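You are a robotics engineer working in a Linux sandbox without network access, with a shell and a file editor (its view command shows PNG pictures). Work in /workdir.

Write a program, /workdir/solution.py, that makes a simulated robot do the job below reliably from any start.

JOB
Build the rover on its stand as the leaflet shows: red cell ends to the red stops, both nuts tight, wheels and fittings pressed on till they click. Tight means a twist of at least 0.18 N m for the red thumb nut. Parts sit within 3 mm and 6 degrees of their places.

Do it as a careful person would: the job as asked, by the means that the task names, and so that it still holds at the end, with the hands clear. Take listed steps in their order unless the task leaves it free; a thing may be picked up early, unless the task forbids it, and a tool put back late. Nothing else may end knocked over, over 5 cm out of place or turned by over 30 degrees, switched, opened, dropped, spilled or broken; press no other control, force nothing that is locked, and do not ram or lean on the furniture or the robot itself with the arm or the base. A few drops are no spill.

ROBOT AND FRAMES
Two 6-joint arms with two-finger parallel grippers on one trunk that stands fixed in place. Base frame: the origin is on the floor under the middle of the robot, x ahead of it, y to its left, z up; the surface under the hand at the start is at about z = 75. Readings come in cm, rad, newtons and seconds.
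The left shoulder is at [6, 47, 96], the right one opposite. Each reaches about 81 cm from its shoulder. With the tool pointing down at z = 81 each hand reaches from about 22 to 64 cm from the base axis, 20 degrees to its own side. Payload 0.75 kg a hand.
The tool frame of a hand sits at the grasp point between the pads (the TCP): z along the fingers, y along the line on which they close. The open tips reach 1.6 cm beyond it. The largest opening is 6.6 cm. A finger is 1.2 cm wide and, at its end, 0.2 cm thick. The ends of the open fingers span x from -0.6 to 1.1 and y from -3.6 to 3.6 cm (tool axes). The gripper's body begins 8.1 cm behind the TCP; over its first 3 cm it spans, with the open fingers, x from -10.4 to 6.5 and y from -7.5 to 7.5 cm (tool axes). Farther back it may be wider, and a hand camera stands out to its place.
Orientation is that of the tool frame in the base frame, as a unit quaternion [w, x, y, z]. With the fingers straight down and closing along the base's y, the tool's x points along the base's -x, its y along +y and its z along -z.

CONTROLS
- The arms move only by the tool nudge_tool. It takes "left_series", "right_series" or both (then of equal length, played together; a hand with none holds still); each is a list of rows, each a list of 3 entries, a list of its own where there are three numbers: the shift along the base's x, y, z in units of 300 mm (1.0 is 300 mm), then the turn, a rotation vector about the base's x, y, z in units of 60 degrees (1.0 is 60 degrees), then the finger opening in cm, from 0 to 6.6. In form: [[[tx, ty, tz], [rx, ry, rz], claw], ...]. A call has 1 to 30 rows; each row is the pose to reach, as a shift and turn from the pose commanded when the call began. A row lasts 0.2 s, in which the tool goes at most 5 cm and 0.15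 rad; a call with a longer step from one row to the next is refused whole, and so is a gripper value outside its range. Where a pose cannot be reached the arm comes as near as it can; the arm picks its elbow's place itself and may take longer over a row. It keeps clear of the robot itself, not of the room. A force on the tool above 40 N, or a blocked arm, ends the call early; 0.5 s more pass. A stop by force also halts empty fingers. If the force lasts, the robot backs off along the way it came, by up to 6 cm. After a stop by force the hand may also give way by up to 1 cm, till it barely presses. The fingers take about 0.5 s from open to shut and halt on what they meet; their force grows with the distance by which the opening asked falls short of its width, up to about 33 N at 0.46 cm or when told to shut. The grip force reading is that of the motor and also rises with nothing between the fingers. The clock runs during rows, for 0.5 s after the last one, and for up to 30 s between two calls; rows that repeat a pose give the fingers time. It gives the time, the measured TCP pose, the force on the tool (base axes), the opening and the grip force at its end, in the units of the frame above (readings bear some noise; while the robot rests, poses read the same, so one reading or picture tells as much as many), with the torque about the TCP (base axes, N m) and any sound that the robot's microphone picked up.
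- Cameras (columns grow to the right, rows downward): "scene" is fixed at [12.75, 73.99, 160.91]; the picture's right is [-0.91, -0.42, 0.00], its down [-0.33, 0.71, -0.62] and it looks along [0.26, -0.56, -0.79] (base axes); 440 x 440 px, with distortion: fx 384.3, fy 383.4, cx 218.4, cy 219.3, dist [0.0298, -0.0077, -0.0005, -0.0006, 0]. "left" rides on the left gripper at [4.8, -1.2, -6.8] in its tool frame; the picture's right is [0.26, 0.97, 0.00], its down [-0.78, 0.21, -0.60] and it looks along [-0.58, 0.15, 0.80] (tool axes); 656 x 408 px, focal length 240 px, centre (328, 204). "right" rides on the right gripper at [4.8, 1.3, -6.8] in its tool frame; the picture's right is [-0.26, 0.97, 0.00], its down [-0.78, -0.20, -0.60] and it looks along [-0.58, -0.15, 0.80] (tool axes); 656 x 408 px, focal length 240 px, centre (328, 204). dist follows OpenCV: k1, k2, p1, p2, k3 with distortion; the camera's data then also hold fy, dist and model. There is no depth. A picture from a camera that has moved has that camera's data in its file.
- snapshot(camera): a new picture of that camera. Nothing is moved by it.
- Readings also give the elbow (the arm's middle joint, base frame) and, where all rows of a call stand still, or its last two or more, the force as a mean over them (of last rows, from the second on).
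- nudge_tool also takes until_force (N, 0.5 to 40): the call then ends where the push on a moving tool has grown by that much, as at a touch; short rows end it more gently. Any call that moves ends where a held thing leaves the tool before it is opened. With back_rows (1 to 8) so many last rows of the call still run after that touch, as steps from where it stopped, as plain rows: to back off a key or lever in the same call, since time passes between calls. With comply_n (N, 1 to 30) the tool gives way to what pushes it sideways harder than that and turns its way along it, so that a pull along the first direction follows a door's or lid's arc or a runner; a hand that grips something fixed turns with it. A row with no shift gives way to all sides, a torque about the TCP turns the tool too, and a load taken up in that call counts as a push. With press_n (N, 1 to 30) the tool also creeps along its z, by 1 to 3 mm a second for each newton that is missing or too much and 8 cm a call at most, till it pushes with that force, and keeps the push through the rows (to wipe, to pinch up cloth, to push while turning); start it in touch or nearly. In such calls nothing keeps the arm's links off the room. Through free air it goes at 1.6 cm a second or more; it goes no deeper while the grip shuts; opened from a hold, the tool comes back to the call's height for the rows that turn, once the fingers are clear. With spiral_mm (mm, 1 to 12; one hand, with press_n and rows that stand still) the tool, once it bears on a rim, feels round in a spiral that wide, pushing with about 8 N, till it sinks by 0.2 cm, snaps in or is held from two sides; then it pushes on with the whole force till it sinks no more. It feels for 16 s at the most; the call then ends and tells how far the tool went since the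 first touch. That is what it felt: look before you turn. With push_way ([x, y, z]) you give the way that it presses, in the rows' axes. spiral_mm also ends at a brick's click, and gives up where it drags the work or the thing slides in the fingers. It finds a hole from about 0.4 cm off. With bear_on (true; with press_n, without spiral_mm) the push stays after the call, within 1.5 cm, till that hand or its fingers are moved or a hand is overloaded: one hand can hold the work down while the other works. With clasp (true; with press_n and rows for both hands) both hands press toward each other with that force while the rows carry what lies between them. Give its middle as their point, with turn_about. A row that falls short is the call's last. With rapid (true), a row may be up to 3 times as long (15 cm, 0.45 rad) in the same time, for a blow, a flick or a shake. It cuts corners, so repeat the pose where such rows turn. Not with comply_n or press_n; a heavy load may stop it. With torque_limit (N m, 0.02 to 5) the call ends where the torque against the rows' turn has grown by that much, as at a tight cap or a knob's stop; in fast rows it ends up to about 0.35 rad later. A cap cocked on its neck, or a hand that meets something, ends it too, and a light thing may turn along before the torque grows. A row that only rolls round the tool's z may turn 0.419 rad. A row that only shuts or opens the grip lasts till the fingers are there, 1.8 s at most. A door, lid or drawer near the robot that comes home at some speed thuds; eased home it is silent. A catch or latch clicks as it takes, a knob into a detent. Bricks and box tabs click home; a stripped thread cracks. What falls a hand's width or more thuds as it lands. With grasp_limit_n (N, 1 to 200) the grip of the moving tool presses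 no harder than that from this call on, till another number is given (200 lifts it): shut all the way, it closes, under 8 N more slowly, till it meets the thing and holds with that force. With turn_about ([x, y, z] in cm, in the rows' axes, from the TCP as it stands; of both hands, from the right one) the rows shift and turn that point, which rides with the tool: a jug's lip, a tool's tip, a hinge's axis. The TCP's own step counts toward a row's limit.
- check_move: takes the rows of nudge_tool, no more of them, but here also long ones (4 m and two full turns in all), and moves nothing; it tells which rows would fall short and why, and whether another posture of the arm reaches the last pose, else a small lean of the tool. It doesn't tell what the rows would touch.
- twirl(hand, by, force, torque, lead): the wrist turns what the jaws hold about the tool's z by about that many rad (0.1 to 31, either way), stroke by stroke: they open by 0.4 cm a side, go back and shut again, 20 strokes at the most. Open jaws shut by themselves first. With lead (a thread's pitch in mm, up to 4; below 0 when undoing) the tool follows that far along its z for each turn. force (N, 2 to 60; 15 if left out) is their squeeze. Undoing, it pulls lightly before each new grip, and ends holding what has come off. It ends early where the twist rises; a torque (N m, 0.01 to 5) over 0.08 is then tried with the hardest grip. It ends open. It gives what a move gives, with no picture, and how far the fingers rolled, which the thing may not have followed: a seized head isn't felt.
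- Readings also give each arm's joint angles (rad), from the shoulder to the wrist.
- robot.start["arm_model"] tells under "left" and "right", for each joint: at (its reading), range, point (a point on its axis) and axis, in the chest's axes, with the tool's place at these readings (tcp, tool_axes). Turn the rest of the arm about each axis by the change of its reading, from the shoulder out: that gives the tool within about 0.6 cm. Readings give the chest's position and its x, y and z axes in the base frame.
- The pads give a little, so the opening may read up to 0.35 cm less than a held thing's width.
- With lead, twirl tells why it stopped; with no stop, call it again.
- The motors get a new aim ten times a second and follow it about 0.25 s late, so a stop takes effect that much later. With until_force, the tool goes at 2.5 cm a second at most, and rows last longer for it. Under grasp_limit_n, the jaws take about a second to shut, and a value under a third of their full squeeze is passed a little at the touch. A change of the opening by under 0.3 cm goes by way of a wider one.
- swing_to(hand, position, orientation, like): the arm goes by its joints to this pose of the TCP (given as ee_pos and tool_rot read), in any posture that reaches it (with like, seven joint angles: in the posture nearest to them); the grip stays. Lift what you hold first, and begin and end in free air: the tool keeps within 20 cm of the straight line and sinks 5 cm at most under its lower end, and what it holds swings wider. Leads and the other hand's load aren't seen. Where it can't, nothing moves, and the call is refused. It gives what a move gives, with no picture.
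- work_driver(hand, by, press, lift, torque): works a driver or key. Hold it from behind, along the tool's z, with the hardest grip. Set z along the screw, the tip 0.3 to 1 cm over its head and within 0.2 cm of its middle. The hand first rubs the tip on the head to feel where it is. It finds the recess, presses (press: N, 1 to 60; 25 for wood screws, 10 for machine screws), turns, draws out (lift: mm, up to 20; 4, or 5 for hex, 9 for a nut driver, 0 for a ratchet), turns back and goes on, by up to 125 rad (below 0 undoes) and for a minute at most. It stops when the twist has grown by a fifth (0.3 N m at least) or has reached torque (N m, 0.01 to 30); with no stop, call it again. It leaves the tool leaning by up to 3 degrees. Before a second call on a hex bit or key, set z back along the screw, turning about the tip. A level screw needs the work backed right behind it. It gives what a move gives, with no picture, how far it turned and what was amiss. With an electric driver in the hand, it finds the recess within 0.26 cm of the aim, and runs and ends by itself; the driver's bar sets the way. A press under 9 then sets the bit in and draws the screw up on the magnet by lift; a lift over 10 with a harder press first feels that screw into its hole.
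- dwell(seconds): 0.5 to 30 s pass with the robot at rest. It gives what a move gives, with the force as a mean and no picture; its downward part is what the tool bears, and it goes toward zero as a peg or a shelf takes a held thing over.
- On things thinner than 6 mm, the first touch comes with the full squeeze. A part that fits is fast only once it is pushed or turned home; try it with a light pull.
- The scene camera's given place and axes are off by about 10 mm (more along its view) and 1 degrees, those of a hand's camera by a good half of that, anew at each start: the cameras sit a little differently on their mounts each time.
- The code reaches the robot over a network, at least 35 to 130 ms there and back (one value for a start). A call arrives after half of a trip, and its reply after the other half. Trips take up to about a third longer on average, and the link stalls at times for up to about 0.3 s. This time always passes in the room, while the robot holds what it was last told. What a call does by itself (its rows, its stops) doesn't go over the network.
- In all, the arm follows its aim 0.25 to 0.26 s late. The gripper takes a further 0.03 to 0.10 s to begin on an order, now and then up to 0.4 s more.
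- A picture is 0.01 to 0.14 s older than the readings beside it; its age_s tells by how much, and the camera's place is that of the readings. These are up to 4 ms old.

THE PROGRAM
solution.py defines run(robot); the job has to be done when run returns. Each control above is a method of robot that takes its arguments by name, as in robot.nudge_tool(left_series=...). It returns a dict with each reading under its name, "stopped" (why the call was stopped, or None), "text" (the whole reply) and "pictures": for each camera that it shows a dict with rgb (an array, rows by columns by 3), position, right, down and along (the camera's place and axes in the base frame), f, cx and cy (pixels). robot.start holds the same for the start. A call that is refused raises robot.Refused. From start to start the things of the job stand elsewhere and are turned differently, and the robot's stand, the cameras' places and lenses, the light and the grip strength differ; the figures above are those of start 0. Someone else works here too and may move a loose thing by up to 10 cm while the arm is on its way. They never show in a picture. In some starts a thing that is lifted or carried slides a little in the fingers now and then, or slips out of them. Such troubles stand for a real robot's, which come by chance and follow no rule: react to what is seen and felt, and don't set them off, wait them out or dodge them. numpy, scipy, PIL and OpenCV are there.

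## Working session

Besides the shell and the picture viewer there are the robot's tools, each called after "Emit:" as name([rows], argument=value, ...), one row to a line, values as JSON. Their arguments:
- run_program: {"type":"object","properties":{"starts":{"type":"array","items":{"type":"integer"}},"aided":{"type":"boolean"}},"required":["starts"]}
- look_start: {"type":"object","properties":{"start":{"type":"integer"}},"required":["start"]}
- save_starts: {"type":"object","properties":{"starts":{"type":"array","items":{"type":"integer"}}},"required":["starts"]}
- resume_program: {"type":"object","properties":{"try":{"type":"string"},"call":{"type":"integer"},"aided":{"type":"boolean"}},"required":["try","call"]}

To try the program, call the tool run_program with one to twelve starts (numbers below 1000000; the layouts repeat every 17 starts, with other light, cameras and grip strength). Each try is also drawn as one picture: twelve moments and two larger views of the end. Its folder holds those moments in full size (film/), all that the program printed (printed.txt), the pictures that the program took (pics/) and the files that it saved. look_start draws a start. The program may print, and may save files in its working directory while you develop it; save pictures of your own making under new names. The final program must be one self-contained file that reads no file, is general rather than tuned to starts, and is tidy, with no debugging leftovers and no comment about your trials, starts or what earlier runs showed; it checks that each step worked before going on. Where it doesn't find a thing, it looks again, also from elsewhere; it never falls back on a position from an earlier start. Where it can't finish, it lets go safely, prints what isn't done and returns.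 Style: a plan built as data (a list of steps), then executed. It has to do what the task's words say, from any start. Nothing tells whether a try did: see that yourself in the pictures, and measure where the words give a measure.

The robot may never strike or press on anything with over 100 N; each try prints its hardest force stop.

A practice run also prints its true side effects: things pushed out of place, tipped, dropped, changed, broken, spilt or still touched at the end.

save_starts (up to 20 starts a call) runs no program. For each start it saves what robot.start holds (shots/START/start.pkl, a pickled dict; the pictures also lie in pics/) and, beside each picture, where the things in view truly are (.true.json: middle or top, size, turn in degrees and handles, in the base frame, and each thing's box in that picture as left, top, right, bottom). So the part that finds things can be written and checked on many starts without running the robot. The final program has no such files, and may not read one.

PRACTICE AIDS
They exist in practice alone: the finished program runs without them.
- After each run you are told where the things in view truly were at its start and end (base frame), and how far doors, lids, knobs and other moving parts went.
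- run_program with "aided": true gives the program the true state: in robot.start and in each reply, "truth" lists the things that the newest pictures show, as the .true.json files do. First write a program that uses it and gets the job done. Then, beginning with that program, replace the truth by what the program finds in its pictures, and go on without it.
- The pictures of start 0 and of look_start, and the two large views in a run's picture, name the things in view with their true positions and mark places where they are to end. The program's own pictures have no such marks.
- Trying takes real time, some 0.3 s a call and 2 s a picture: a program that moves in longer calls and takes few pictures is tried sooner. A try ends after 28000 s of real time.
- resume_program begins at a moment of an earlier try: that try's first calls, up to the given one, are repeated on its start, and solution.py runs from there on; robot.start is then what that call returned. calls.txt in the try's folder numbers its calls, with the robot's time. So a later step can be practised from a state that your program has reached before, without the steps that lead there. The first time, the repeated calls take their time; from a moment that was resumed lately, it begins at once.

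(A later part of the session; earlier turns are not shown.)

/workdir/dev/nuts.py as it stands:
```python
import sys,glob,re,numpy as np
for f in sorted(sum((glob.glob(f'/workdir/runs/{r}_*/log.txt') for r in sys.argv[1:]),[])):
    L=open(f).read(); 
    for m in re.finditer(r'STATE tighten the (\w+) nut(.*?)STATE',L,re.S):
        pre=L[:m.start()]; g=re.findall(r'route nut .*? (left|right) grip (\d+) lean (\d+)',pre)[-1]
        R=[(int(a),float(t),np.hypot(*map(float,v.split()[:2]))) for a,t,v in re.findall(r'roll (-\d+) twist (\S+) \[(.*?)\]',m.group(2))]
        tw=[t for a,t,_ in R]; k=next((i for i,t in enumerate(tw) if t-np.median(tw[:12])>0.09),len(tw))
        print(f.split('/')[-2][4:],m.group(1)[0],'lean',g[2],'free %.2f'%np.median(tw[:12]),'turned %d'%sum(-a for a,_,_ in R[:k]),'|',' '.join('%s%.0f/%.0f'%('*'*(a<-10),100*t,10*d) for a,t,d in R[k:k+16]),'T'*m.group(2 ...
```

Emit:
run_program(starts=[118,119,120,121,122,123,124,125,126,127,128,129])

```text
start 118: the program ran to its end; ended at 1428 s after 923 calls; force stops 0; side effects: none; picture: runs/039_start118/film.png
truly, at the start (base frame, cm): build stand middle [47.5, 25.0, 76.8], turned -90.0 degrees; orange chassis middle [47.8, 61.4, 77.4], turned -89.0 degrees; blue deck middle [52.2, 41.5, 77.7], turned -102.0 degrees; gear motor middle [48.1, 4.3, 76.6], turned -172.0 degrees; gear motor middle [48.1, -4.9, 76.6], turned -172.0 degrees; gear motor middle [42.7, 4.3, 76.6], turned -172.0 degrees; gear motor middle [42.7, -4.9, 76.6], turned -172.0 degrees; teal cell middle [48.1, -13.9, 76.3], turned -159.0 degrees; teal cell middle [42.7, -13.9, 76.3], turned -159.0 degrees; rover wheel middle [55.1, 5.8, 78.4], turned -103.0 degrees; rover wheel middle [55.1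, -0.9, 78.4], turned -103.0 degrees; rover wheel middle [55.1, -7.6, 78.4], turned -103.0 degrees; rover wheel middle [55.1, -14.3, 78.4], turned -103.0 degrees; red thumb nut middle [29.8, 69.4, 76.0], turned -169.0 degrees; red thumb nut middle [34.3, 21.6, 75.8], turned -130.0 degrees; white bumper middle [33.4, 61.2, 76.7], turned -89.0 degrees
truly, at the end (base frame, cm): orange chassis middle [46.5, 25.0, 79.8], turned -91.0 degrees; blue deck middle [47.5, 25.0, 82.2], turned -91.0 degrees; rover wheel middle [41.0, 17.6, 79.4], turned 178.0 degrees; rover wheel middle [41.5, 32.7, 79.4], turned -1.0 degrees; rover wheel middle [53.4, 17.3, 79.4], turned 178.0 degrees; rover wheel middle [53.9, 32.4, 79.4], turned -1.0 degrees; red thumb nut middle [47.4, 20.3, 81.9], turned 27.0 degrees; red thumb nut middle [47.6, 29.7, 81.9], turned 156.0 degrees; white bumper middle [36.7, 25.3, 79.7], turned -91.0 degrees; green rover board middle [52.9, 24.8, 82.5], turned -91.0 degrees; round laser scanner middle [45.1, 25.0, 84.7], turned -147.0 degrees; blue sonar sensor middle [39.2, 25.2, 83.0], turned -92.0 degrees; black aerial middle [55.6, 20.3, 85.8], turned 11.0 degrees; yellow lead middle [32.6, -39.8, 75.7]; white lead middle [40.8, -39.8, 75.7]; rover frame tray middle [45.0, 54.6, 77.0], turned -89.0 degrees
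BUILT

start 119: the program ran to its end; ended at 1904 s after 1233 calls; force stops 0; side effects: none; picture: runs/039_start119/film.png
truly, at the start (base frame, cm): build stand middle [53.2, 13.3, 76.8], turned -72.0 degrees; orange chassis middle [47.1, 56.1, 77.4], turned -87.0 degrees; blue deck middle [49.5, 39.5, 77.7], turned 96.0 degrees; gear motor middle [48.1, -0.7, 76.6], turned -173.0 degrees; gear motor middle [48.1, -9.9, 76.6], turned -173.0 degrees; gear motor middle [42.7, -0.7, 76.6], turned -173.0 degrees; gear motor middle [42.7, -9.9, 76.6], turned -173.0 degrees; teal cell middle [48.1, -18.9, 76.3], turned -161.0 degrees; teal cell middle [42.7, -18.9, 76.3], turned -161.0 degrees; rover wheel middle [55.1, 0.8, 78.4], turned -104.0 degrees; rover wheel middle [55.1, -5.9, 78.4], turned -104.0 degrees; rover wheel middle [55.1, -12.6, 78.4], turned -104.0 degrees; rover wheel middle [55.1, -19.3, 78.4], turned -104.0 degrees; red thumb nut middle [28.7, 31.0, 75.8], turned 156.0 degrees; red thumb nut middle [30.5, 19.4, 75.8], turned 34.0 degrees; white bumper middle [32.8, 55.4, 76.7], turned -87.0 degrees
truly, at the end (base frame, cm): orange chassis middle [52.3, 16.7, 79.8], turned 88.0 degrees; blue deck middle [51.4, 16.8, 82.2], turned 88.0 degrees; rover wheel middle [57.8, 24.2, 79.4], turned -1.0 degrees; rover wheel middle [57.2, 9.0, 79.4], turned 177.0 degrees; rover wheel middle [45.4, 24.5, 79.4], turned 178.0 degrees; rover wheel middle [45.0, 9.3, 79.4], turned -1.0 degrees; red thumb nut middle [51.5, 21.5, 81.9], turned -26.0 degrees; red thumb nut middle [51.2, 12.1, 81.9], turned 156.0 degrees; white bumper middle [62.2, 16.5, 79.6], turned 88.0 degrees; green rover board middle [46.0, 17.0, 82.5],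 turned 88.0 degrees; round laser scanner middle [53.8, 16.7, 84.7], turned 102.0 degrees; blue sonar sensor middle [59.7, 16.5, 83.0], turned 88.0 degrees; black aerial middle [43.3, 21.6, 85.8], turned 13.0 degrees; yellow lead middle [32.6, -44.8, 75.7]; white lead middle [40.8, -44.8, 75.7]; yellow plug middle [30.4, -34.6, 76.0], turned 180.0 degrees
[736] fit the sensor: no grip takes the sensor to its place
[911] fit the scanner: the left arm stopped: stopped in row 8 (left hand): the held thing lef
[912] regroup: the lidar slipped out
[1069] fit the front right wheel: the left arm stopped: stopped in row 1 (left hand): the held thing lef
[1070] regroup: the wheel slipped out
BUILT

start 120: the program ran to its end; ended at 1616 s after 1003 calls; force stops 0; side effects: none; picture: runs/039_start120/film.png
truly, at the start (base frame, cm): build stand middle [54.9, 25.7, 76.8], turned 94.0 degrees; orange chassis middle [52.8, 69.8, 77.4], turned -91.0 degrees; blue deck middle [53.4, 56.0, 77.7], turned -91.0 degrees; gear motor middle [53.1, 9.3, 76.6], turned -173.0 degrees; gear motor middle [53.1, 0.1, 76.6], turned -173.0 degrees; gear motor middle [47.7, 9.3, 76.6], turned -173.0 degrees; gear motor middle [47.7, 0.1, 76.6], turned -173.0 degrees; teal cell middle [53.1, -8.9, 76.3], turned -161.0 degrees; teal cell middle [47.7, -8.9, 76.3], turned -161.0 degrees; rover wheel middle [60.1, 10.8, 78.4], turned -104.0 degrees; rover wheel middle [60.1, 4.1, 78.4], turned -104.0 degrees; rover wheel middle [60.1, -2.6, 78.4], turned -104.0 degrees; rover wheel middle [60.1, -9.3, 78.4], turned -104.0 degrees; red thumb nut middle [52.8, 43.2, 75.8], turned 157.0 degrees; red thumb nut middle [48.2, 37.3, 75.8], turned 66.0 degrees; white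 bumper middle [48.2, 79.6, 76.4], turned -18.0 degrees
truly, at the end (base frame, cm): orange chassis middle [55.7, 25.7, 79.8], turned 92.0 degrees; blue deck middle [54.7, 25.6, 82.2], turned 92.0 degrees; rover wheel middle [60.7, 33.4, 79.4], turned 2.0 degrees; rover wheel middle [61.1, 18.2, 79.4], turned -179.0 degrees; rover wheel middle [48.4, 33.1, 79.4], turned -179.0 degrees; rover wheel middle [48.6, 17.9, 79.4], turned -180.0 degrees; red thumb nut middle [54.8, 21.0, 81.9], turned -106.0 degrees; red thumb nut middle [54.6, 30.4, 81.9], turned -80.0 degrees; white bumper middle [65.5, 26.0, 79.6], turned 91.0 degrees; green rover board middle [49.3, 25.5, 82.5], turned 91.0 degrees; round laser scanner middle [57.1, 25.7, 84.7], turned 44.0 degrees; blue sonar sensor middle [63.0, 25.9, 83.0], turned 91.0 degrees; black aerial middle [46.3, 29.9, 85.8], turned 77.0 degrees; yellow lead middle [37.6, -34.8, 75.7]; white lead middle [45.8, -34.8, 75.7]; yellow plug middle [35.4, -24.6, 76.0], turned 180.0 degrees
[189] fit the front cell: the right arm stopped: stopped in row 9 (right hand): the held thing l
[191] regroup: the cell slipped out
[903] fit the rear left wheel: the left arm stopped: stopped in row 4 (left hand): the held thing lef
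[904] regroup: the wheel slipped out
BUILT

start 121: the program ran to its end; ended at 1680 s after 1044 calls; force stops 0; side effects: none; picture: runs/039_start121/film.png
truly, at the start (base frame, cm): build stand middle [47.5, 20.0, 76.8], turned -90.0 degrees; orange chassis middle [47.4, 56.3, 77.4], turned -90.0 degrees; blue deck middle [50.6, 37.6, 77.7], turned -158.0 degrees; gear motor middle [48.1, -0.7, 76.6], turned -172.0 degrees; gear motor middle [48.1, -9.9, 76.6], turned -172.0 degrees; gear motor middle [42.7, -0.7, 76.6], turned -172.0 degrees; gear motor middle [42.7, -9.9, 76.6], turned -172.0 degrees; teal cell middle [48.1, -18.9, 76.3], turned -160.0 degrees; teal cell middle [42.7, -18.9, 76.3], turned -160.0 degrees; rover wheel middle [55.1, 0.8, 78.4], turned -103.0 degrees; rover wheel middle [55.1, -5.9, 78.4], turned -103.0 degrees; rover wheel middle [55.1, -12.6, 78.4], turned -103.0 degrees; rover wheel middle [55.1, -19.3, 78.4], turned -103.0 degrees; red thumb nut middle [28.1, 31.3, 75.8], turned -119.0 degrees; red thumb nut middle [34.9, 13.8, 75.8], turned 72.0 degrees; white bumper middle [32.1, 53.9, 76.7], turned -105.0 degrees
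truly, at the end (base frame, cm): orange chassis middle [48.5, 20.0, 79.8], turned 88.0 degrees; blue deck middle [47.5, 19.9, 82.2], turned 89.0 degrees; rover wheel middle [53.9, 27.4, 79.4], turned -1.0 degrees; rover wheel middle [53.4, 12.2, 79.4], turned 178.0 degrees; rover wheel middle [41.5, 27.7, 79.4], turned -1.0 degrees; rover wheel middle [41.1, 12.6, 79.4], turned -2.0 degrees; red thumb nut middle [47.6, 24.7, 81.9], turned 35.0 degrees; red thumb nut middle [47.4, 15.3, 81.9], turned -20.0 degrees; white bumper middle [58.3, 19.7, 79.6], turned 88.0 degrees; green rover board middle [42.1, 20.1, 82.5], turned 88.0 degrees; round laser scanner middle [49.9, 19.9, 84.7], turned -61.0 degrees; blue sonar sensor middle [55.8, 19.7, 83.0], turned 88.0 degrees; black aerial middle [39.4, 24.6, 85.8], turned -123.0 degrees; yellow lead middle [32.6, -44.8, 75.7]; white lead middle [40.8, -44.9, 75.7]; yellow plug middle [30.4, -34.7, 76.0], turned 180.0 degrees
[690] fit the board: the fingers don't close on the board alone
BUILT

start 122: the program ran to its end; ended at 1594 s after 1033 calls; force stops 0; side effects: none; picture: runs/039_start122/film.png
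truly, at the start (base frame, cm): build stand middle [47.5, 15.0, 76.8], turned -90.0 degrees; orange chassis middle [47.4, 51.3, 77.4], turned -90.0 degrees; blue deck middle [50.7, 31.1, 77.7], turned -113.0 degrees; gear motor middle [48.1, -5.7, 76.6], turned -173.0 degrees; gear motor middle [48.1, -14.9, 76.6], turned -173.0 degrees; gear motor middle [42.7, -5.7, 76.6], turned -173.0 degrees; gear motor middle [42.7, -14.9, 76.6], turned -173.0 degrees; teal cell middle [48.1, -23.9, 76.3], turned -161.0 degrees; teal cell middle [42.7, -23.9, 76.3], turned -161.0 degrees; rover wheel middle [55.1, -4.2, 78.4], turned -104.0 degrees; rover wheel middle [55.1, -10.9, 78.4], turned -104.0 degrees; rover wheel middle [55.1, -17.6, 78.4], turned -104.0 degrees; rover wheel middle [55.1, -24.3, 78.4], turned -104.0 degrees; red thumb nut middle [29.2, 26.9, 75.8], turned -142.0 degrees; red thumb nut middle [30.6, 3.6, 75.8], turned 70.0 degrees; white bumper middle [33.1, 51.3, 76.7], turned -90.0 degrees
truly, at the end (base frame, cm): orange chassis middle [48.3, 15.1, 79.8], turned 89.0 degrees; blue deck middle [47.4, 15.1, 82.2], turned 89.0 degrees; rover wheel middle [53.8, 22.6, 79.4], turned -1.0 degrees; rover wheel middle [53.3, 7.4, 79.4], turned -2.0 degrees; rover wheel middle [41.4, 22.8, 79.4], turned 179.0 degrees; rover wheel middle [41.1, 7.6, 79.4], turned -1.0 degrees; red thumb nut middle [47.5, 19.8, 81.9], turned -38.0 degrees; red thumb nut middle [47.3, 10.4, 81.9], turned 167.0 degrees; white bumper middle [58.2, 14.9, 79.6], turned 89.0 degrees; green rover board middle [42.0, 15.2, 82.5], turned 89.0 degrees; round laser scanner middle [49.8, 15.1, 84.7], turned 89.0 degrees; blue sonar sensor middle [55.7, 14.9, 83.0], turned 89.0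 degrees; black aerial middle [39.3, 19.8, 85.8], turned 160.0 degrees; yellow lead middle [32.6, -49.8, 75.7]; yellow plug middle [30.4, -39.7, 76.0], turned 180.0 degrees; yellow plug middle [34.8, -39.7, 76.0], turned -180.0 degrees
[140] fit the rear left motor: a pose is out of reach
BUILT

start 123: the program ran to its end; ended at 1740 s after 1074 calls; force stops 0; side effects: none; picture: runs/039_start123/film.png
truly, at the start (base frame, cm): build stand middle [45.3, 25.3, 76.8], turned -138.0 degrees; orange chassis middle [52.4, 56.3, 77.4], turned -90.0 degrees; blue deck middle [53.3, 42.5, 77.7], turned -90.0 degrees; gear motor middle [53.1, -0.7, 76.6], turned -174.0 degrees; gear motor middle [53.1, -9.9, 76.6], turned -174.0 degrees; gear motor middle [47.7, -0.7, 76.6], turned -174.0 degrees; gear motor middle [47.7, -9.9, 76.6], turned -174.0 degrees; teal cell middle [53.1, -18.9, 76.3], turned -162.0 degrees; teal cell middle [47.7, -18.9, 76.3], turned -162.0 degrees; rover wheel middle [60.1, 0.8, 78.4], turned -104.0 degrees; rover wheel middle [60.1, -5.9, 78.4], turned -104.0 degrees; rover wheel middle [60.1, -12.6, 78.4], turned -104.0 degrees; rover wheel middle [60.1, -19.3, 78.4], turned -104.0 degrees; red thumb nut middle [30.9, 54.0, 75.8], turned -34.0 degrees; red thumb nut middle [61.2, 30.1, 75.8], turned -60.0 degrees; white bumper middle [36.8, 57.1, 76.7], turned -90.0 degrees
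truly, at the end (base frame, cm): orange chassis middle [44.6, 26.0, 79.8], turned -139.0 degrees; blue deck middle [45.3, 25.3, 82.2], turned -139.0 degrees; rover wheel middle [35.5, 24.9, 79.4], turned 131.0 degrees; rover wheel middle [55.0, 25.8, 79.4], turned -48.0 degrees; rover wheel middle [46.8, 35.1, 79.4], turned -48.0 degrees; rover wheel middle [43.6, 15.7, 79.4], turned 131.0 degrees; red thumb nut middle [41.7, 22.2, 81.9], turned 91.0 degrees; red thumb nut middle [48.8, 28.4, 81.9], turned 84.0 degrees; white bumper middle [38.1, 33.4, 79.6], turned -139.0 degrees; green rover board middle [48.8, 21.2, 82.5], turned -139.0 degrees; round laser scanner middle [43.7, 27.1, 84.7], turned 82.0 degrees; blue sonar sensor middle [39.8, 31.5, 83.0], turned -138.0 degrees; black aerial middle [47.3, 16.2, 85.8], turned -14.0 degrees; yellow lead middle [37.6, -44.8, 75.7]; yellow plug middle [35.4, -34.7, 76.0], turned 180.0 degrees; yellow plug middle [39.8, -34.7, 76.0], turned -180.0 degrees
[128] fit the front right motor: the left arm stopped: stopped in row 7 (left hand): the held thing lef
[129] regroup: the motor slipped out
[837] fit the front left wheel: a pose is out of reach
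BUILT

start 124: the program ran to its end; ended at 1791 s after 1135 calls; force stops 0; side effects: none; picture: runs/039_start124/film.png
truly, at the start (base frame, cm): build stand middle [51.6, 14.9, 76.8], turned -77.0 degrees; orange chassis middle [52.3, 56.3, 77.4], turned -90.0 degrees; blue deck middle [50.6, 37.4, 77.7], turned 9.0 degrees; gear motor middle [54.5, 0.1, 76.6], turned -174.0 degrees; gear motor middle [54.4, -9.1, 76.6], turned -174.0 degrees; gear motor middle [49.1, 0.2, 76.6], turned -174.0 degrees; gear motor middle [49.0, -9.0, 76.6], turned -174.0 degrees; teal cell middle [54.2, -18.1, 76.3], turned -161.0 degrees; teal cell middle [48.8, -18.0, 76.3], turned -161.0 degrees; rover wheel middle [61.5, 1.5, 78.4], turned -104.0 degrees; rover wheel middle [61.4, -5.2, 78.4], turned -104.0 degrees; rover wheel middle [61.3, -11.9, 78.4], turned -104.0 degrees; rover wheel middle [61.2, -18.6, 78.4], turned -104.0 degrees; red thumb nut middle [38.6, 23.3, 75.8], turned -90.0 degrees; red thumb nut middle [39.4, 9.2, 75.8], turned -174.0 degrees; white bumper middle [31.7, 58.7, 76.4], turned 98.0 degrees
truly, at the end (base frame, cm): orange chassis middle [51.1, 18.6, 79.8], turned 85.0 degrees; blue deck middle [50.2, 18.7, 82.2], turned 85.0 degrees; rover wheel middle [57.1, 25.6, 79.4], turned -5.0 degrees; rover wheel middle [55.6, 10.5, 79.4], turned 174.0 degrees; rover wheel middle [44.7, 26.8, 79.4], turned -5.0 degrees; rover wheel middle [43.4, 11.7, 79.4], turned -5.0 degrees; red thumb nut middle [50.6, 23.3, 81.9], turned -159.0 degrees; red thumb nut middle [49.7, 14.0, 81.9], turned -138.0 degrees; white bumper middle [60.9, 17.7, 79.6], turned 85.0 degrees; green rover board middle [44.8, 19.2, 82.5],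 turned 85.0 degrees; round laser scanner middle [52.6, 18.5, 84.7], turned -77.0 degrees; blue sonar sensor middle [58.4, 17.9, 83.0], turned 85.0 degrees; black aerial middle [42.4, 23.9, 85.8], turned -161.0 degrees; yellow lead middle [37.6, -44.8, 75.7]; yellow plug middle [35.4, -34.6, 76.0], turned 180.0 degrees; white lead middle [45.8, -44.8, 75.7]
[26] make room round the stand: the stand has moved
[215] fit the rear left motor: a pose is out of reach
[509] tighten the left nut: a pose is out of reach
BUILT

start 125: the program ran to its end; ended at 1795 s after 1189 calls; force stops 0; side effects: none; picture: runs/039_start125/film.png
truly, at the start (base frame, cm): build stand middle [54.7, 16.4, 76.8], turned -10.0 degrees; orange chassis middle [47.4, 51.3, 77.4], turned -90.0 degrees; blue deck middle [48.3, 37.5, 77.7], turned -90.0 degrees; gear motor middle [48.1, -5.7, 76.6], turned -174.0 degrees; gear motor middle [48.1, -14.9, 76.6], turned -174.0 degrees; gear motor middle [42.7, -5.7, 76.6], turned -174.0 degrees; gear motor middle [42.7, -14.9, 76.6], turned -174.0 degrees; teal cell middle [48.1, -23.9, 76.3], turned -162.0 degrees; teal cell middle [42.7, -23.9, 76.3], turned -162.0 degrees; rover wheel middle [55.1, -4.2, 78.4], turned -104.0 degrees; rover wheel middle [55.1, -10.9, 78.4], turned -104.0 degrees; rover wheel middle [55.1, -17.6, 78.4], turned -104.0 degrees; rover wheel middle [55.1, -24.3, 78.4], turned -104.0 degrees; red thumb nut middle [27.5, 45.4, 75.8], turned 16.0 degrees; red thumb nut middle [32.2, 16.2, 75.8], turned -160.0 degrees; white bumper middle [45.3, 62.0, 76.4], turned 8.0 degrees
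truly, at the end (base frame, cm): orange chassis middle [51.4, 17.6, 79.8], turned 5.0 degrees; blue deck middle [51.4, 18.5, 82.2], turned 5.0 degrees; gear motor middle [48.3, 12.0, 79.4], turned 96.0 degrees; gear motor middle [47.2, 24.3, 79.4], turned 19.0 degrees; rover wheel middle [59.5, 13.1, 79.4], turned -84.0 degrees; rover wheel middle [44.4, 11.6, 79.4], turned 96.0 degrees; rover wheel middle [58.3, 25.3, 79.4], turned -85.0 degrees; rover wheel middle [43.2, 23.9, 79.4], turned -84.0 degrees; red thumb nut middle [56.0, 19.0, 81.9], turned 128.0 degrees; red thumb nut middle [46.7, 18.1, 81.9], turned -51.0 degrees; white bumper middle [52.4, 7.8, 79.6], turned 5.0 degrees; green rover board middle [50.9, 23.9, 82.5], turned 5.0 degrees; round laser scanner middle [51.6, 16.1, 84.7], turned 105.0 degrees; blue sonar sensor middle [52.1, 10.3, 83.0], turned 5.0 degrees; black aerial middle [55.2, 27.1, 85.8], turned -86.0 degrees; yellow lead middle [32.6, -49.8, 75.7]
BUILT

start 126: the program ran to its end; ended at 1399 s after 916 calls; force stops 0; side effects: none; picture: runs/039_start126/film.png
truly, at the start (base frame, cm): build stand middle [33.5, 30.8, 76.8], turned 178.0 degrees; orange chassis middle [47.4, 66.3, 77.4], turned -90.0 degrees; blue deck middle [47.7, 46.5, 77.7], turned 97.0 degrees; gear motor middle [48.1, 9.3, 76.6], turned -174.0 degrees; gear motor middle [48.1, 0.1, 76.6], turned -174.0 degrees; gear motor middle [42.7, 9.3, 76.6], turned -174.0 degrees; gear motor middle [42.7, 0.1, 76.6], turned -174.0 degrees; teal cell middle [48.1, -8.9, 76.3], turned -161.0 degrees; teal cell middle [42.7, -8.9, 76.3], turned -161.0 degrees; rover wheel middle [55.1, 10.8, 78.4], turned -104.0 degrees; rover wheel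 middle [55.1, 4.1, 78.4], turned -104.0 degrees; rover wheel middle [55.1, -2.6, 78.4], turned -104.0 degrees; rover wheel middle [55.1, -9.3, 78.4], turned -104.0 degrees; red thumb nut middle [28.1, 75.8, 75.8], turned -164.0 degrees; red thumb nut middle [27.2, 57.0, 75.8], turned 170.0 degrees; white bumper middle [35.5, 58.2, 76.7], turned -166.0 degrees
truly, at the end (base frame, cm): orange chassis middle [33.3, 29.8, 79.8], turned -3.0 degrees; blue deck middle [33.4, 30.8, 82.2], turned -3.0 degrees; gear motor middle [29.4, 24.7, 79.4], turned -19.0 degrees; gear motor middle [30.1, 37.1, 79.4], turned 87.0 degrees; rover wheel middle [40.6, 24.2, 79.4], turned -92.0 degrees; rover wheel middle [25.5, 24.9, 79.4], turned 87.0 degrees; rover wheel middle [41.3, 36.6, 79.4], turned -93.0 degrees; rover wheel middle [26.1, 37.3, 79.4], turned 87.0 degrees; red thumb nut middle [28.7, 31.0, 81.9], turned -66.0 degrees; red thumb nut middle [38.1, 30.5, 81.9], turned -111.0 degrees; white bumper middle [32.8, 20.0, 79.6], turned -3.0 degrees; green rover board middle [33.7, 36.2, 82.5], turned -3.0 degrees; round laser scanner middle [33.3, 28.4, 84.7], turned 47.0 degrees; blue sonar sensor middle [33.0, 22.5, 83.0], turned -3.0 degrees; black aerial middle [38.3, 38.7, 85.8], turned -138.0 degrees; yellow lead middle [32.6, -34.8, 75.7]
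[864] fit the rear right wheel: no clear way for the hand
[867] fit the rear right wheel: no clear way for the hand
BUILT

start 127: the program ran to its end; ended at 1379 s after 934 calls; force stops 0; side effects: none; picture: runs/039_start127/film.png
truly, at the start (base frame, cm): build stand middle [34.0, 31.2, 76.8], turned 9.0 degrees; orange chassis middle [45.8, 66.7, 77.4], turned -78.0 degrees; blue deck middle [53.5, 43.3, 77.4], turned 2.0 degrees; gear motor middle [48.1, 9.3, 76.6], turned -173.0 degrees; gear motor middle [48.1, 0.1, 76.6], turned -173.0 degrees; gear motor middle [42.7, 9.3, 76.6], turned -173.0 degrees; gear motor middle [42.7, 0.1, 76.6], turned -173.0 degrees; teal cell middle [48.1, -8.9, 76.3], turned -159.0 degrees; teal cell middle [42.7, -8.9, 76.3], turned -159.0 degrees; rover wheel middle [55.1, 10.8, 78.4], turned -102.0 degrees; rover wheel middle [55.1, 4.1, 78.4], turned -102.0 degrees; rover wheel middle [55.1, -2.6, 78.4], turned -102.0 degrees; rover wheel middle [55.1, -9.3, 78.4], turned -102.0 degrees; red thumb nut middle [30.2, 74.4, 75.8], turned -87.0 degrees; red thumb nut middle [28.1, 50.0, 75.8], turned 39.0 degrees; white bumper middle [31.8, 63.7, 76.7], turned -78.0 degrees
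truly, at the end (base frame, cm): orange chassis middle [34.0, 30.3, 79.8], turned 7.0 degrees; blue deck middle [33.9, 31.3, 82.2], turned 7.0 degrees; gear motor middle [31.1, 24.6, 79.4], turned 97.0 degrees; gear motor middle [29.5, 36.9, 79.4], turned 98.0 degrees; rover wheel middle [42.1, 26.1, 79.4], turned -82.0 degrees; rover wheel middle [27.1, 24.1, 79.4], turned 97.0 degrees; rover wheel middle [40.6, 38.3, 79.4], turned -83.0 degrees; rover wheel middle [25.6, 36.4, 79.4], turned 98.0 degrees; red thumb nut middle [29.2, 30.7, 81.9], turned 12.0 degrees; red thumb nut middle [38.5, 31.9, 81.9], turned 150.0 degrees; white bumper middle [35.2, 20.6, 79.6], turned 7.0 degrees; green rover board middle [33.2, 36.6, 82.5], turned 7.0 degrees; round laser scanner middle [34.2, 28.9, 84.7], turned 22.0 degrees; blue sonar sensor middle [35.0, 23.0, 83.0], turned 8.0 degrees; black aerial middle [37.3, 40.0, 85.8], turned -119.0 degrees; yellow lead middle [32.6, -34.8, 75.7]
BUILT

start 128: the program ran to its end; ended at 1794 s after 1228 calls; force stops 0; side effects: none; picture: runs/039_start128/film.png
truly, at the start (base frame, cm): build stand middle [52.5, 15.0, 76.8], turned -90.0 degrees; orange chassis middle [52.3, 51.3, 77.4], turned -90.0 degrees; blue deck middle [54.6, 33.5, 77.7], turned -122.0 degrees; gear motor middle [53.1, -5.7, 76.6], turned -173.0 degrees; gear motor middle [53.1, -14.9, 76.6], turned -173.0 degrees; gear motor middle [47.7, -5.7, 76.6], turned -173.0 degrees; gear motor middle [47.7, -14.9, 76.6], turned -173.0 degrees; teal cell middle [53.1, -23.9, 76.3], turned -161.0 degrees; teal cell middle [47.7, -23.9, 76.3], turned -161.0 degrees; rover wheel middle [60.1, -4.2, 78.4], turned -104.0 degrees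; rover wheel middle [60.1, -10.9, 78.4], turned -104.0 degrees; rover wheel middle [60.1, -17.6, 78.4], turned -104.0 degrees; rover wheel middle [60.1, -24.3, 78.4], turned -104.0 degrees; red thumb nut middle [35.5, 15.1, 75.8], turned 73.0 degrees; red thumb nut middle [33.0, 56.6, 75.8], turned -50.0 degrees; white bumper middle [31.9, 41.0, 76.4], turned 76.0 degrees
truly, at the end (base frame, cm): orange chassis middle [53.2, 15.1, 79.8], turned 87.0 degrees; blue deck middle [52.2, 15.2, 82.2], turned 87.0 degrees; rover wheel middle [58.8, 22.4, 79.4], turned -2.0 degrees; rover wheel middle [57.9, 7.3, 79.4], turned 176.0 degrees; rover wheel middle [46.5, 23.1, 79.4], turned -3.0 degrees; rover wheel middle [45.7, 7.9, 79.4], turned -2.0 degrees; red thumb nut middle [51.9, 10.5, 81.9], turned 175.0 degrees; red thumb nut middle [52.5, 19.9, 81.9], turned 52.0 degrees; white bumper middle [63.0, 14.6, 79.6], turned 87.0 degrees; green rover board middle [46.8, 15.5, 82.5], turned 87.0 degrees; round laser scanner middle [54.6, 15.1, 84.7], turned 154.0 degrees; blue sonar sensor middle [60.5, 14.7, 83.0], turned 88.0 degrees; black aerial middle [44.3, 20.2, 85.8], turned 76.0 degrees; yellow lead middle [37.6, -49.8, 75.7]; yellow plug middle [35.4, -39.7, 76.0], turned 180.0 degrees; yellow plug middle [39.8, -39.7, 76.0], turned -180.0 degrees
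BUILT

start 129: the program ran to its end; ended at 1441 s after 920 calls; force stops 0; side effects: none; picture: runs/039_start129/film.png
truly, at the start (base frame, cm): build stand middle [40.2, 33.0, 76.8], turned 121.0 degrees; orange chassis middle [47.4, 66.6, 77.4], turned -90.0 degrees; blue deck middle [47.3, 52.4, 77.7], turned 85.0 degrees; gear motor middle [49.9, 10.1, 76.6], turned -178.0 degrees; gear motor middle [49.2, 1.0, 76.6], turned -178.0 degrees; gear motor middle [44.6, 10.6, 76.6], turned -178.0 degrees; gear motor middle [43.8, 1.4, 76.6], turned -178.0 degrees; teal cell middle [48.4, -8.0, 76.3], turned -166.0 degrees; teal cell middle [43.1, -7.5, 76.3], turned -166.0 degrees; rover wheel middle [57.0, 11.0, 78.4], turned -108.0 degrees; rover wheel middle [56.5, 4.4, 78.4], turned -108.0 degrees; rover wheel middle [55.9, -2.3, 78.4], turned -108.0 degrees; rover wheel middle [55.4, -9.0, 78.4], turned -108.0 degrees; red thumb nut middle [28.0, 36.6, 75.8], turned -160.0 degrees; red thumb nut middle [60.5, 37.9, 75.8], turned -76.0 degrees; white bumper middle [26.2, 63.4, 76.4], turned 96.0 degrees
truly, at the end (base frame, cm): orange chassis middle [41.0, 33.5, 79.8], turned 121.0 degrees; blue deck middle [40.2, 33.0, 82.2], turned 121.0 degrees; rover wheel middle [41.5, 42.6, 79.4], turned 32.0 degrees; rover wheel middle [49.4, 29.6, 79.4], turned -150.0 degrees; rover wheel middle [31.0, 36.3, 79.4], turned 30.0 degrees; rover wheel middle [38.8, 23.3, 79.4], turned -149.0 degrees; red thumb nut middle [37.7, 37.0, 81.9], turned -145.0 degrees; red thumb nut middle [42.6, 28.9, 81.9], turned -178.0 degrees; white bumper middle [49.4, 38.6, 79.6], turned 121.0 degrees; green rover board middle [35.5, 30.2, 82.5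], turned 121.0 degrees; round laser scanner middle [42.2, 34.2, 84.7], turned 88.0 degrees; blue sonar sensor middle [47.3, 37.3, 83.0], turned 121.0 degrees; black aerial middle [30.8, 32.6, 85.8], turned -134.0 degrees; yellow lead middle [32.6, -34.8, 75.7]; white lead middle [40.8, -34.9, 75.7]; rover frame tray middle [44.5, 59.8, 77.0], turned -90.0 degrees
[349] tighten the left nut: a pose is out of reach
BUILT
```

```bash
cd /workdir; ls runs/039_start118 | grep -v state_ | head -20; timeout 60 python dev/nuts.py 039 | cut -c1-200; for r in runs/039_*; do echo $r $(tail -1 $r/log.txt) $(grep -c thud $r/log.txt) $(grep -c "may not" $r/printed.txt); done; grep -h TROUBLE runs/039_*/log.txt | cut -c1-220
```

```text
calls.txt
film
film.png
fits.pkl
log.txt
pics
printed.txt
replies.pkl
solution.py
views.pkl
start118 l lean 12 free 0.07 turned 2162 | *17/1 20/1 33/2 29/1 22/2 32/1 23/1 18/2 
start118 r lean 10 free 0.08 turned 2182 | *19/1 24/1 29/1 26/2 19/1 33/1 23/1 15/1 27/2 27/3 25/3 41/3 
start119 l lean 5 free 0.06 turned 2135 | *16/1 16/1 21/1 27/1 23/0 25/1 35/1 31/2 
start119 r lean 2 free 0.06 turned 2174 | *33/2 32/3 26/4 33/6 30/1 18/1 33/2 34/2 
start120 l lean 2 free 0.05 turned 2154 | *15/1 28/1 29/1 27/2 16/1 33/1 36/2 22/4 
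start120 r lean 2 free 0.07 turned 2194 | *33/1 22/1 21/1 36/1 31/0 15/0 29/0 20/1 
start121 l lean 5 free 0.06 turned 2154 | *20/1 25/1 21/2 17/1 26/1 20/0 23/1 35/2 23/0 15/0 36/0 20/1 
start121 r lean 13 free 0.08 turned 2159 | *26/1 32/1 32/1 22/1 18/1 30/0 21/0 33/0 
start122 l lean 2 free 0.05 turned 2154 | *20/1 25/2 12/2 22/3 29/1 22/0 10/0 33/0 
start122 r lean 3 free 0.06 turned 2181 | *25/2 25/2 30/4 28/5 27/1 17/0 21/1 27/2 
start123 l lean 3 free 0.08 turned 2155 | *21/1 19/1 27/0 22/1 39/1 36/2 35/3 32/4 
start123 r lean 8 free 0.06 turned 2178 | *21/2 22/2 12/3 24/5 33/0 26/0 18/1 26/1 
start124 l lean 22 free 0.07 turned 2196 | *34/3 24/6 35/0 40/1 25/3 31/5 T
start124 r lean 5 free 0.06 turned 2178 | *34/2 29/2 24/2 38/2 18/1 28/0 39/0 30/0 
start125 l lean 5 free 0.07 turned 2154 | *22/0 21/1 20/2 20/2 25/1 16/1 25/1 26/2 17/0 24/0 27/2 18/0 32/1 26/1 15/0 28/0 
start125 r lean 2 free 0.06 turned 2157 | *17/1 20/1 25/1 30/1 20/0 21/0 31/1 32/2 
start126 l lean 6 free 0.08 turned 2175 | *30/1 34/0 25/1 30/0 33/1 29/2 37/2 38/2 
start126 r lean 1 free 0.08 turned 2177 | *30/3 27/4 39/3 27/5 28/1 40/2 39/2 22/3 
start127 l lean 6 free 0.08 turned 2155 | *20/2 27/2 30/2 20/2 32/1 26/1 15/1 16/1 27/1 20/1 26/1 27/3 16/0 29/1 23/1 22/0 
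start127 r lean 2 free 0.07 turned 2164 | *16/1 26/1 22/2 18/3 24/1 18/1 17/1 26/2 20/1 22/1 30/2 20/3 20/1 24/2 21/2 28/2 
start128 l lean 5 free 0.06 turned 2154 | *20/1 19/1 19/1 27/1 34/0 36/0 21/1 25/2 
start128 r lean 3 free 0.06 turned 2169 | *21/1 27/2 31/2 40/2 25/1 24/1 35/1 26/0 
start129 l lean 22 free 0.07 turned 2175 | *18/2 20/2 31/2 30/2 24/0 34/2 23/3 30/4 T
start129 r lean 11 free 0.08 turned 2173 | *30/1 35/1 36/1 25/1 26/2 34/2 25/4 26/3 
runs/039_start118 [923 1428s] END real 3541s 0 0
runs/039_start119 [1233 1904s] END real 4412s 1 0
runs/039_start120 [1003 1616s] END real 3659s 0 0
runs/039_start121 [1044 1680s] END real 3990s 0 0
runs/039_start122 [1033 1594s] END real 3605s 0 0
runs/039_start123 [1074 1740s] END real 4033s 0 0
runs/039_start124 [1135 1791s] END real 4440s 0 0
runs/039_start125 [1189 1795s] END real 4434s 0 0
runs/039_start126 [916 1399s] END real 3234s 0 0
runs/039_start127 [934 1379s] END real 3403s 0 0
runs/039_start128 [1228 1794s] END real 4303s 0 0
runs/039_start129 [920 1441s] END real 3472s 0 0
[736 1163s] TROUBLE fit the sensor no grip takes the sensor to its place route < fetch < bring < mount
[911 1421s] TROUBLE fit the scanner the left arm stopped: stopped in row 8 (left hand): the held thing left the tool; the commanded pose is now the measured one travel < approach < bring < mount
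[912 1422s] TROUBLE regroup the lidar slipped out check_grip < regroup
[1069 1684s] TROUBLE fit the front right wheel the left arm stopped: stopped in row 1 (left hand): the held thing left the tool; the commanded pose is now the measured one travel < peek < approach < bring < mount
[1070 1684s] TROUBLE regroup the wheel slipped out check_grip < regroup
[189 299s] TROUBLE fit the front cell the right arm stopped: stopped in row 9 (right hand): the held thing left the tool; the commanded pose is now the measured one travel < set_down < fetch < bring < mount
[191 300s] TROUBLE regroup the cell slipped out check_grip < regroup
[903 1462s] TROUBLE fit the rear left wheel the left arm stopped: stopped in row 4 (left hand): the held thing left the tool; the commanded pose is now the measured one go < line < lift < fetch < bring < mount
[904 1463s] TROUBLE regroup the wheel slipped out check_grip < regroup
[690 1140s] TROUBLE fit the board the fingers don't close on the board alone take < fetch < bring < mount
[140 223s] TROUBLE fit the rear left motor a pose is out of reach postures < line < take < fetch < bring < mount
[128 223s] TROUBLE fit the front right motor the left arm stopped: stopped in row 7 (left hand): the held thing left the tool; the commanded pose is now the measured one travel < approach < bring < mount
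[129 224s] TROUBLE regroup the motor slipped out check_grip < regroup
[837 1361s] TROUBLE fit the front left wheel a pose is out of reach postures < line < take < fetch < bring < mount
[26 94s] TROUBLE make room round the stand the stand has moved draw < arrange
[215 369s] TROUBLE fit the rear left motor a pose is out of reach postures < line < take < fetch < bring < mount
[509 773s] TROUBLE tighten the left nut a pose is out of reach postures < roll < stroke < screw
[864 1332s] TROUBLE fit the rear right wheel no clear way for the hand plan_way < travel < peek < approach < bring < mount
[867 1335s] TROUBLE fit the rear right wheel no clear way for the hand plan_way < travel < peek < approach < bring < mount
[349 516s] TROUBLE tighten the left nut a pose is out of reach postures < roll < stroke < screw
```

View /workdir/runs/039_start119/film.png

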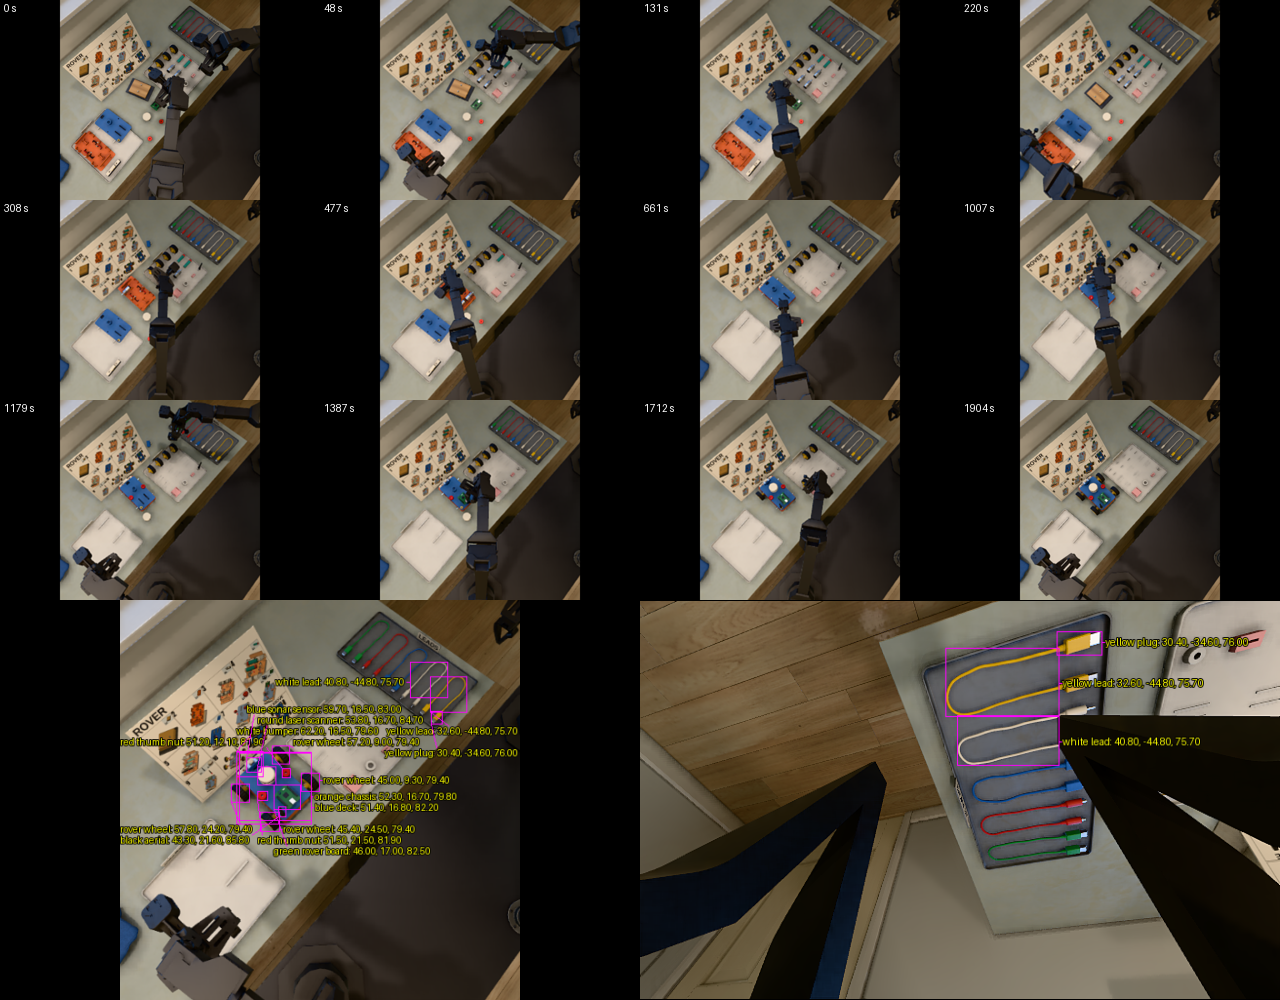

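```bash
cd /workdir; ls; ls src dev; wc -l src/*.py; grep -n "self.last" src/*.py; cat dev/build.py; cat src/j_run.py
```

```text
dev
g
leaf0.png
leaf1.png
leaf2.png
pics
runs
sc_a.png
sc_b.png
shots
solution.py
src
start0
sv
v.png
v103.png
v108.png
v2.png
dev:
antenna.pkl
armerr.py
base0.py
board.pkl
build.py
bumper.pkl
cell.pkl
ch.py
chassis.pkl
cmds.py
crop.py
deck.pkl
dry.py
falls.py
feas.py
feas2.py
fing.py
geo.py
hooks.py
lay.py
lg.sh
lidar.pkl
m2.py
m3.py
m4.py
m5.py
m_chassis.py
m_parts.py
m_small.py
mont.py
motor.pkl
movetest.py
nut.pkl
nuts.py
nutturn.py
oracle_q.py
play.py
qbench.py
raw.py
redo.py
reh.py
rp.py
rstub.py
sensor.pkl
show.py
sim.py
stand.pkl
stub.py
sub.py
survey_test.py
sv
sv.py
t1.py
t2.py
t3.py
t4.py
t5.py
t6.py
tools.py
wheel.pkl
wheels.py
z.py
zoom.py

src:
a_geometry.py
b_parts.py
c_vision.py
d_robot.py
e_world.py
e_zchart.py
f_arm.py
g_planner.py
h_skills.py
i_plan.py
j_run.py
   255 src/a_geometry.py
   145 src/b_parts.py
   330 src/c_vision.py
    83 src/d_robot.py
   456 src/e_world.py
    45 src/e_zchart.py
   146 src/f_arm.py
   176 src/g_planner.py
   573 src/h_skills.py
   507 src/i_plan.py
    49 src/j_run.py
  2765 total
src/e_world.py:317:        self.last = found, quality, share
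src/e_world.py:343:        self.last = found, score, 0
src/h_skills.py:36:        self.slots, self.clutter, self.last_grip = [], [], None
src/h_skills.py:309:        self.last_grip = kind, k
src/i_plan.py:349:        arm, self.last_grip = list(self.arms.values())[k // count], (NUT, k)
src/i_plan.py:472:        if self.last_grip is not None:
src/i_plan.py:473:            self.shunned[self.last_grip[0]][self.last_grip[1]] += 1
src/i_plan.py:474:        way, self.way_in, self.last_grip = self.way_in, -UP, None
# usage: build.py [tail.py [run_folder call]]
import sys,glob,base64,zlib
s=''.join(open(f).read() for f in sorted(glob.glob('/workdir/src/*.py')))
if len(sys.argv)>1:
    res='None' if len(sys.argv)<3 else repr((int(sys.argv[3]),base64.b64encode(zlib.compress(open(f'/workdir/runs/{sys.argv[2]}/state_{sys.argv[3]}.pkl','rb').read())).decode()))
    s+='\nRESUME = '+res+'\n'+open('/workdir/dev/hooks.py').read()+open(sys.argv[1]).read()
compile(s,'solution.py','exec'); open('/workdir/solution.py','w').write(s)


# ---------------------------------------------------------------- the plan

def steps(seats):
    """The steps that fit some parts: what each is called, what does it, and with what."""
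    out = []
    for seat in seats:
        out.append((f"fit the {seat.name}", Builder.mount, [seat]))
        if seat.hold == "screws":
            out.append((f"tighten the {seat.name}", Builder.screw, [seat]))
    return out


PLAN = [
    ("find the kit", Builder.survey, []),
    ("make room round the stand", Builder.arrange, []),
    *steps(SEATS[:7]),
    ("make room round the chassis", Builder.clear, []),
    *steps(SEATS[7:]),
    ("look the rover over", Builder.inspect, []),
]
ATTEMPTS = 8


def attempt(builder, name, action, arguments):
    """Does something; tells if it went without trouble."""
    try:
        action(builder, *arguments)
        return True
    except (Trouble, builder.robot.Refused) as trouble:
        print(f"{name}: {trouble}")
        return False


def carry_out(builder, step):
    """Does a step, regrouping and trying anew after trouble; tells if it is done."""
    for number in range(ATTEMPTS):
        if attempt(builder, *step):
            return True
        any(attempt(builder, "regroup", Builder.regroup, [number > 0]) for _ in range(3))
    return False


def run(robot):
    builder = Builder(robot)
    left = list(itertools.dropwhile(functools.partial(carry_out, builder), PLAN))
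    carry_out(builder, ("park the hands", Builder.park, []))
    print("not done: " + ", ".join(name for name, _, _ in left) if left else "the rover is built")
```

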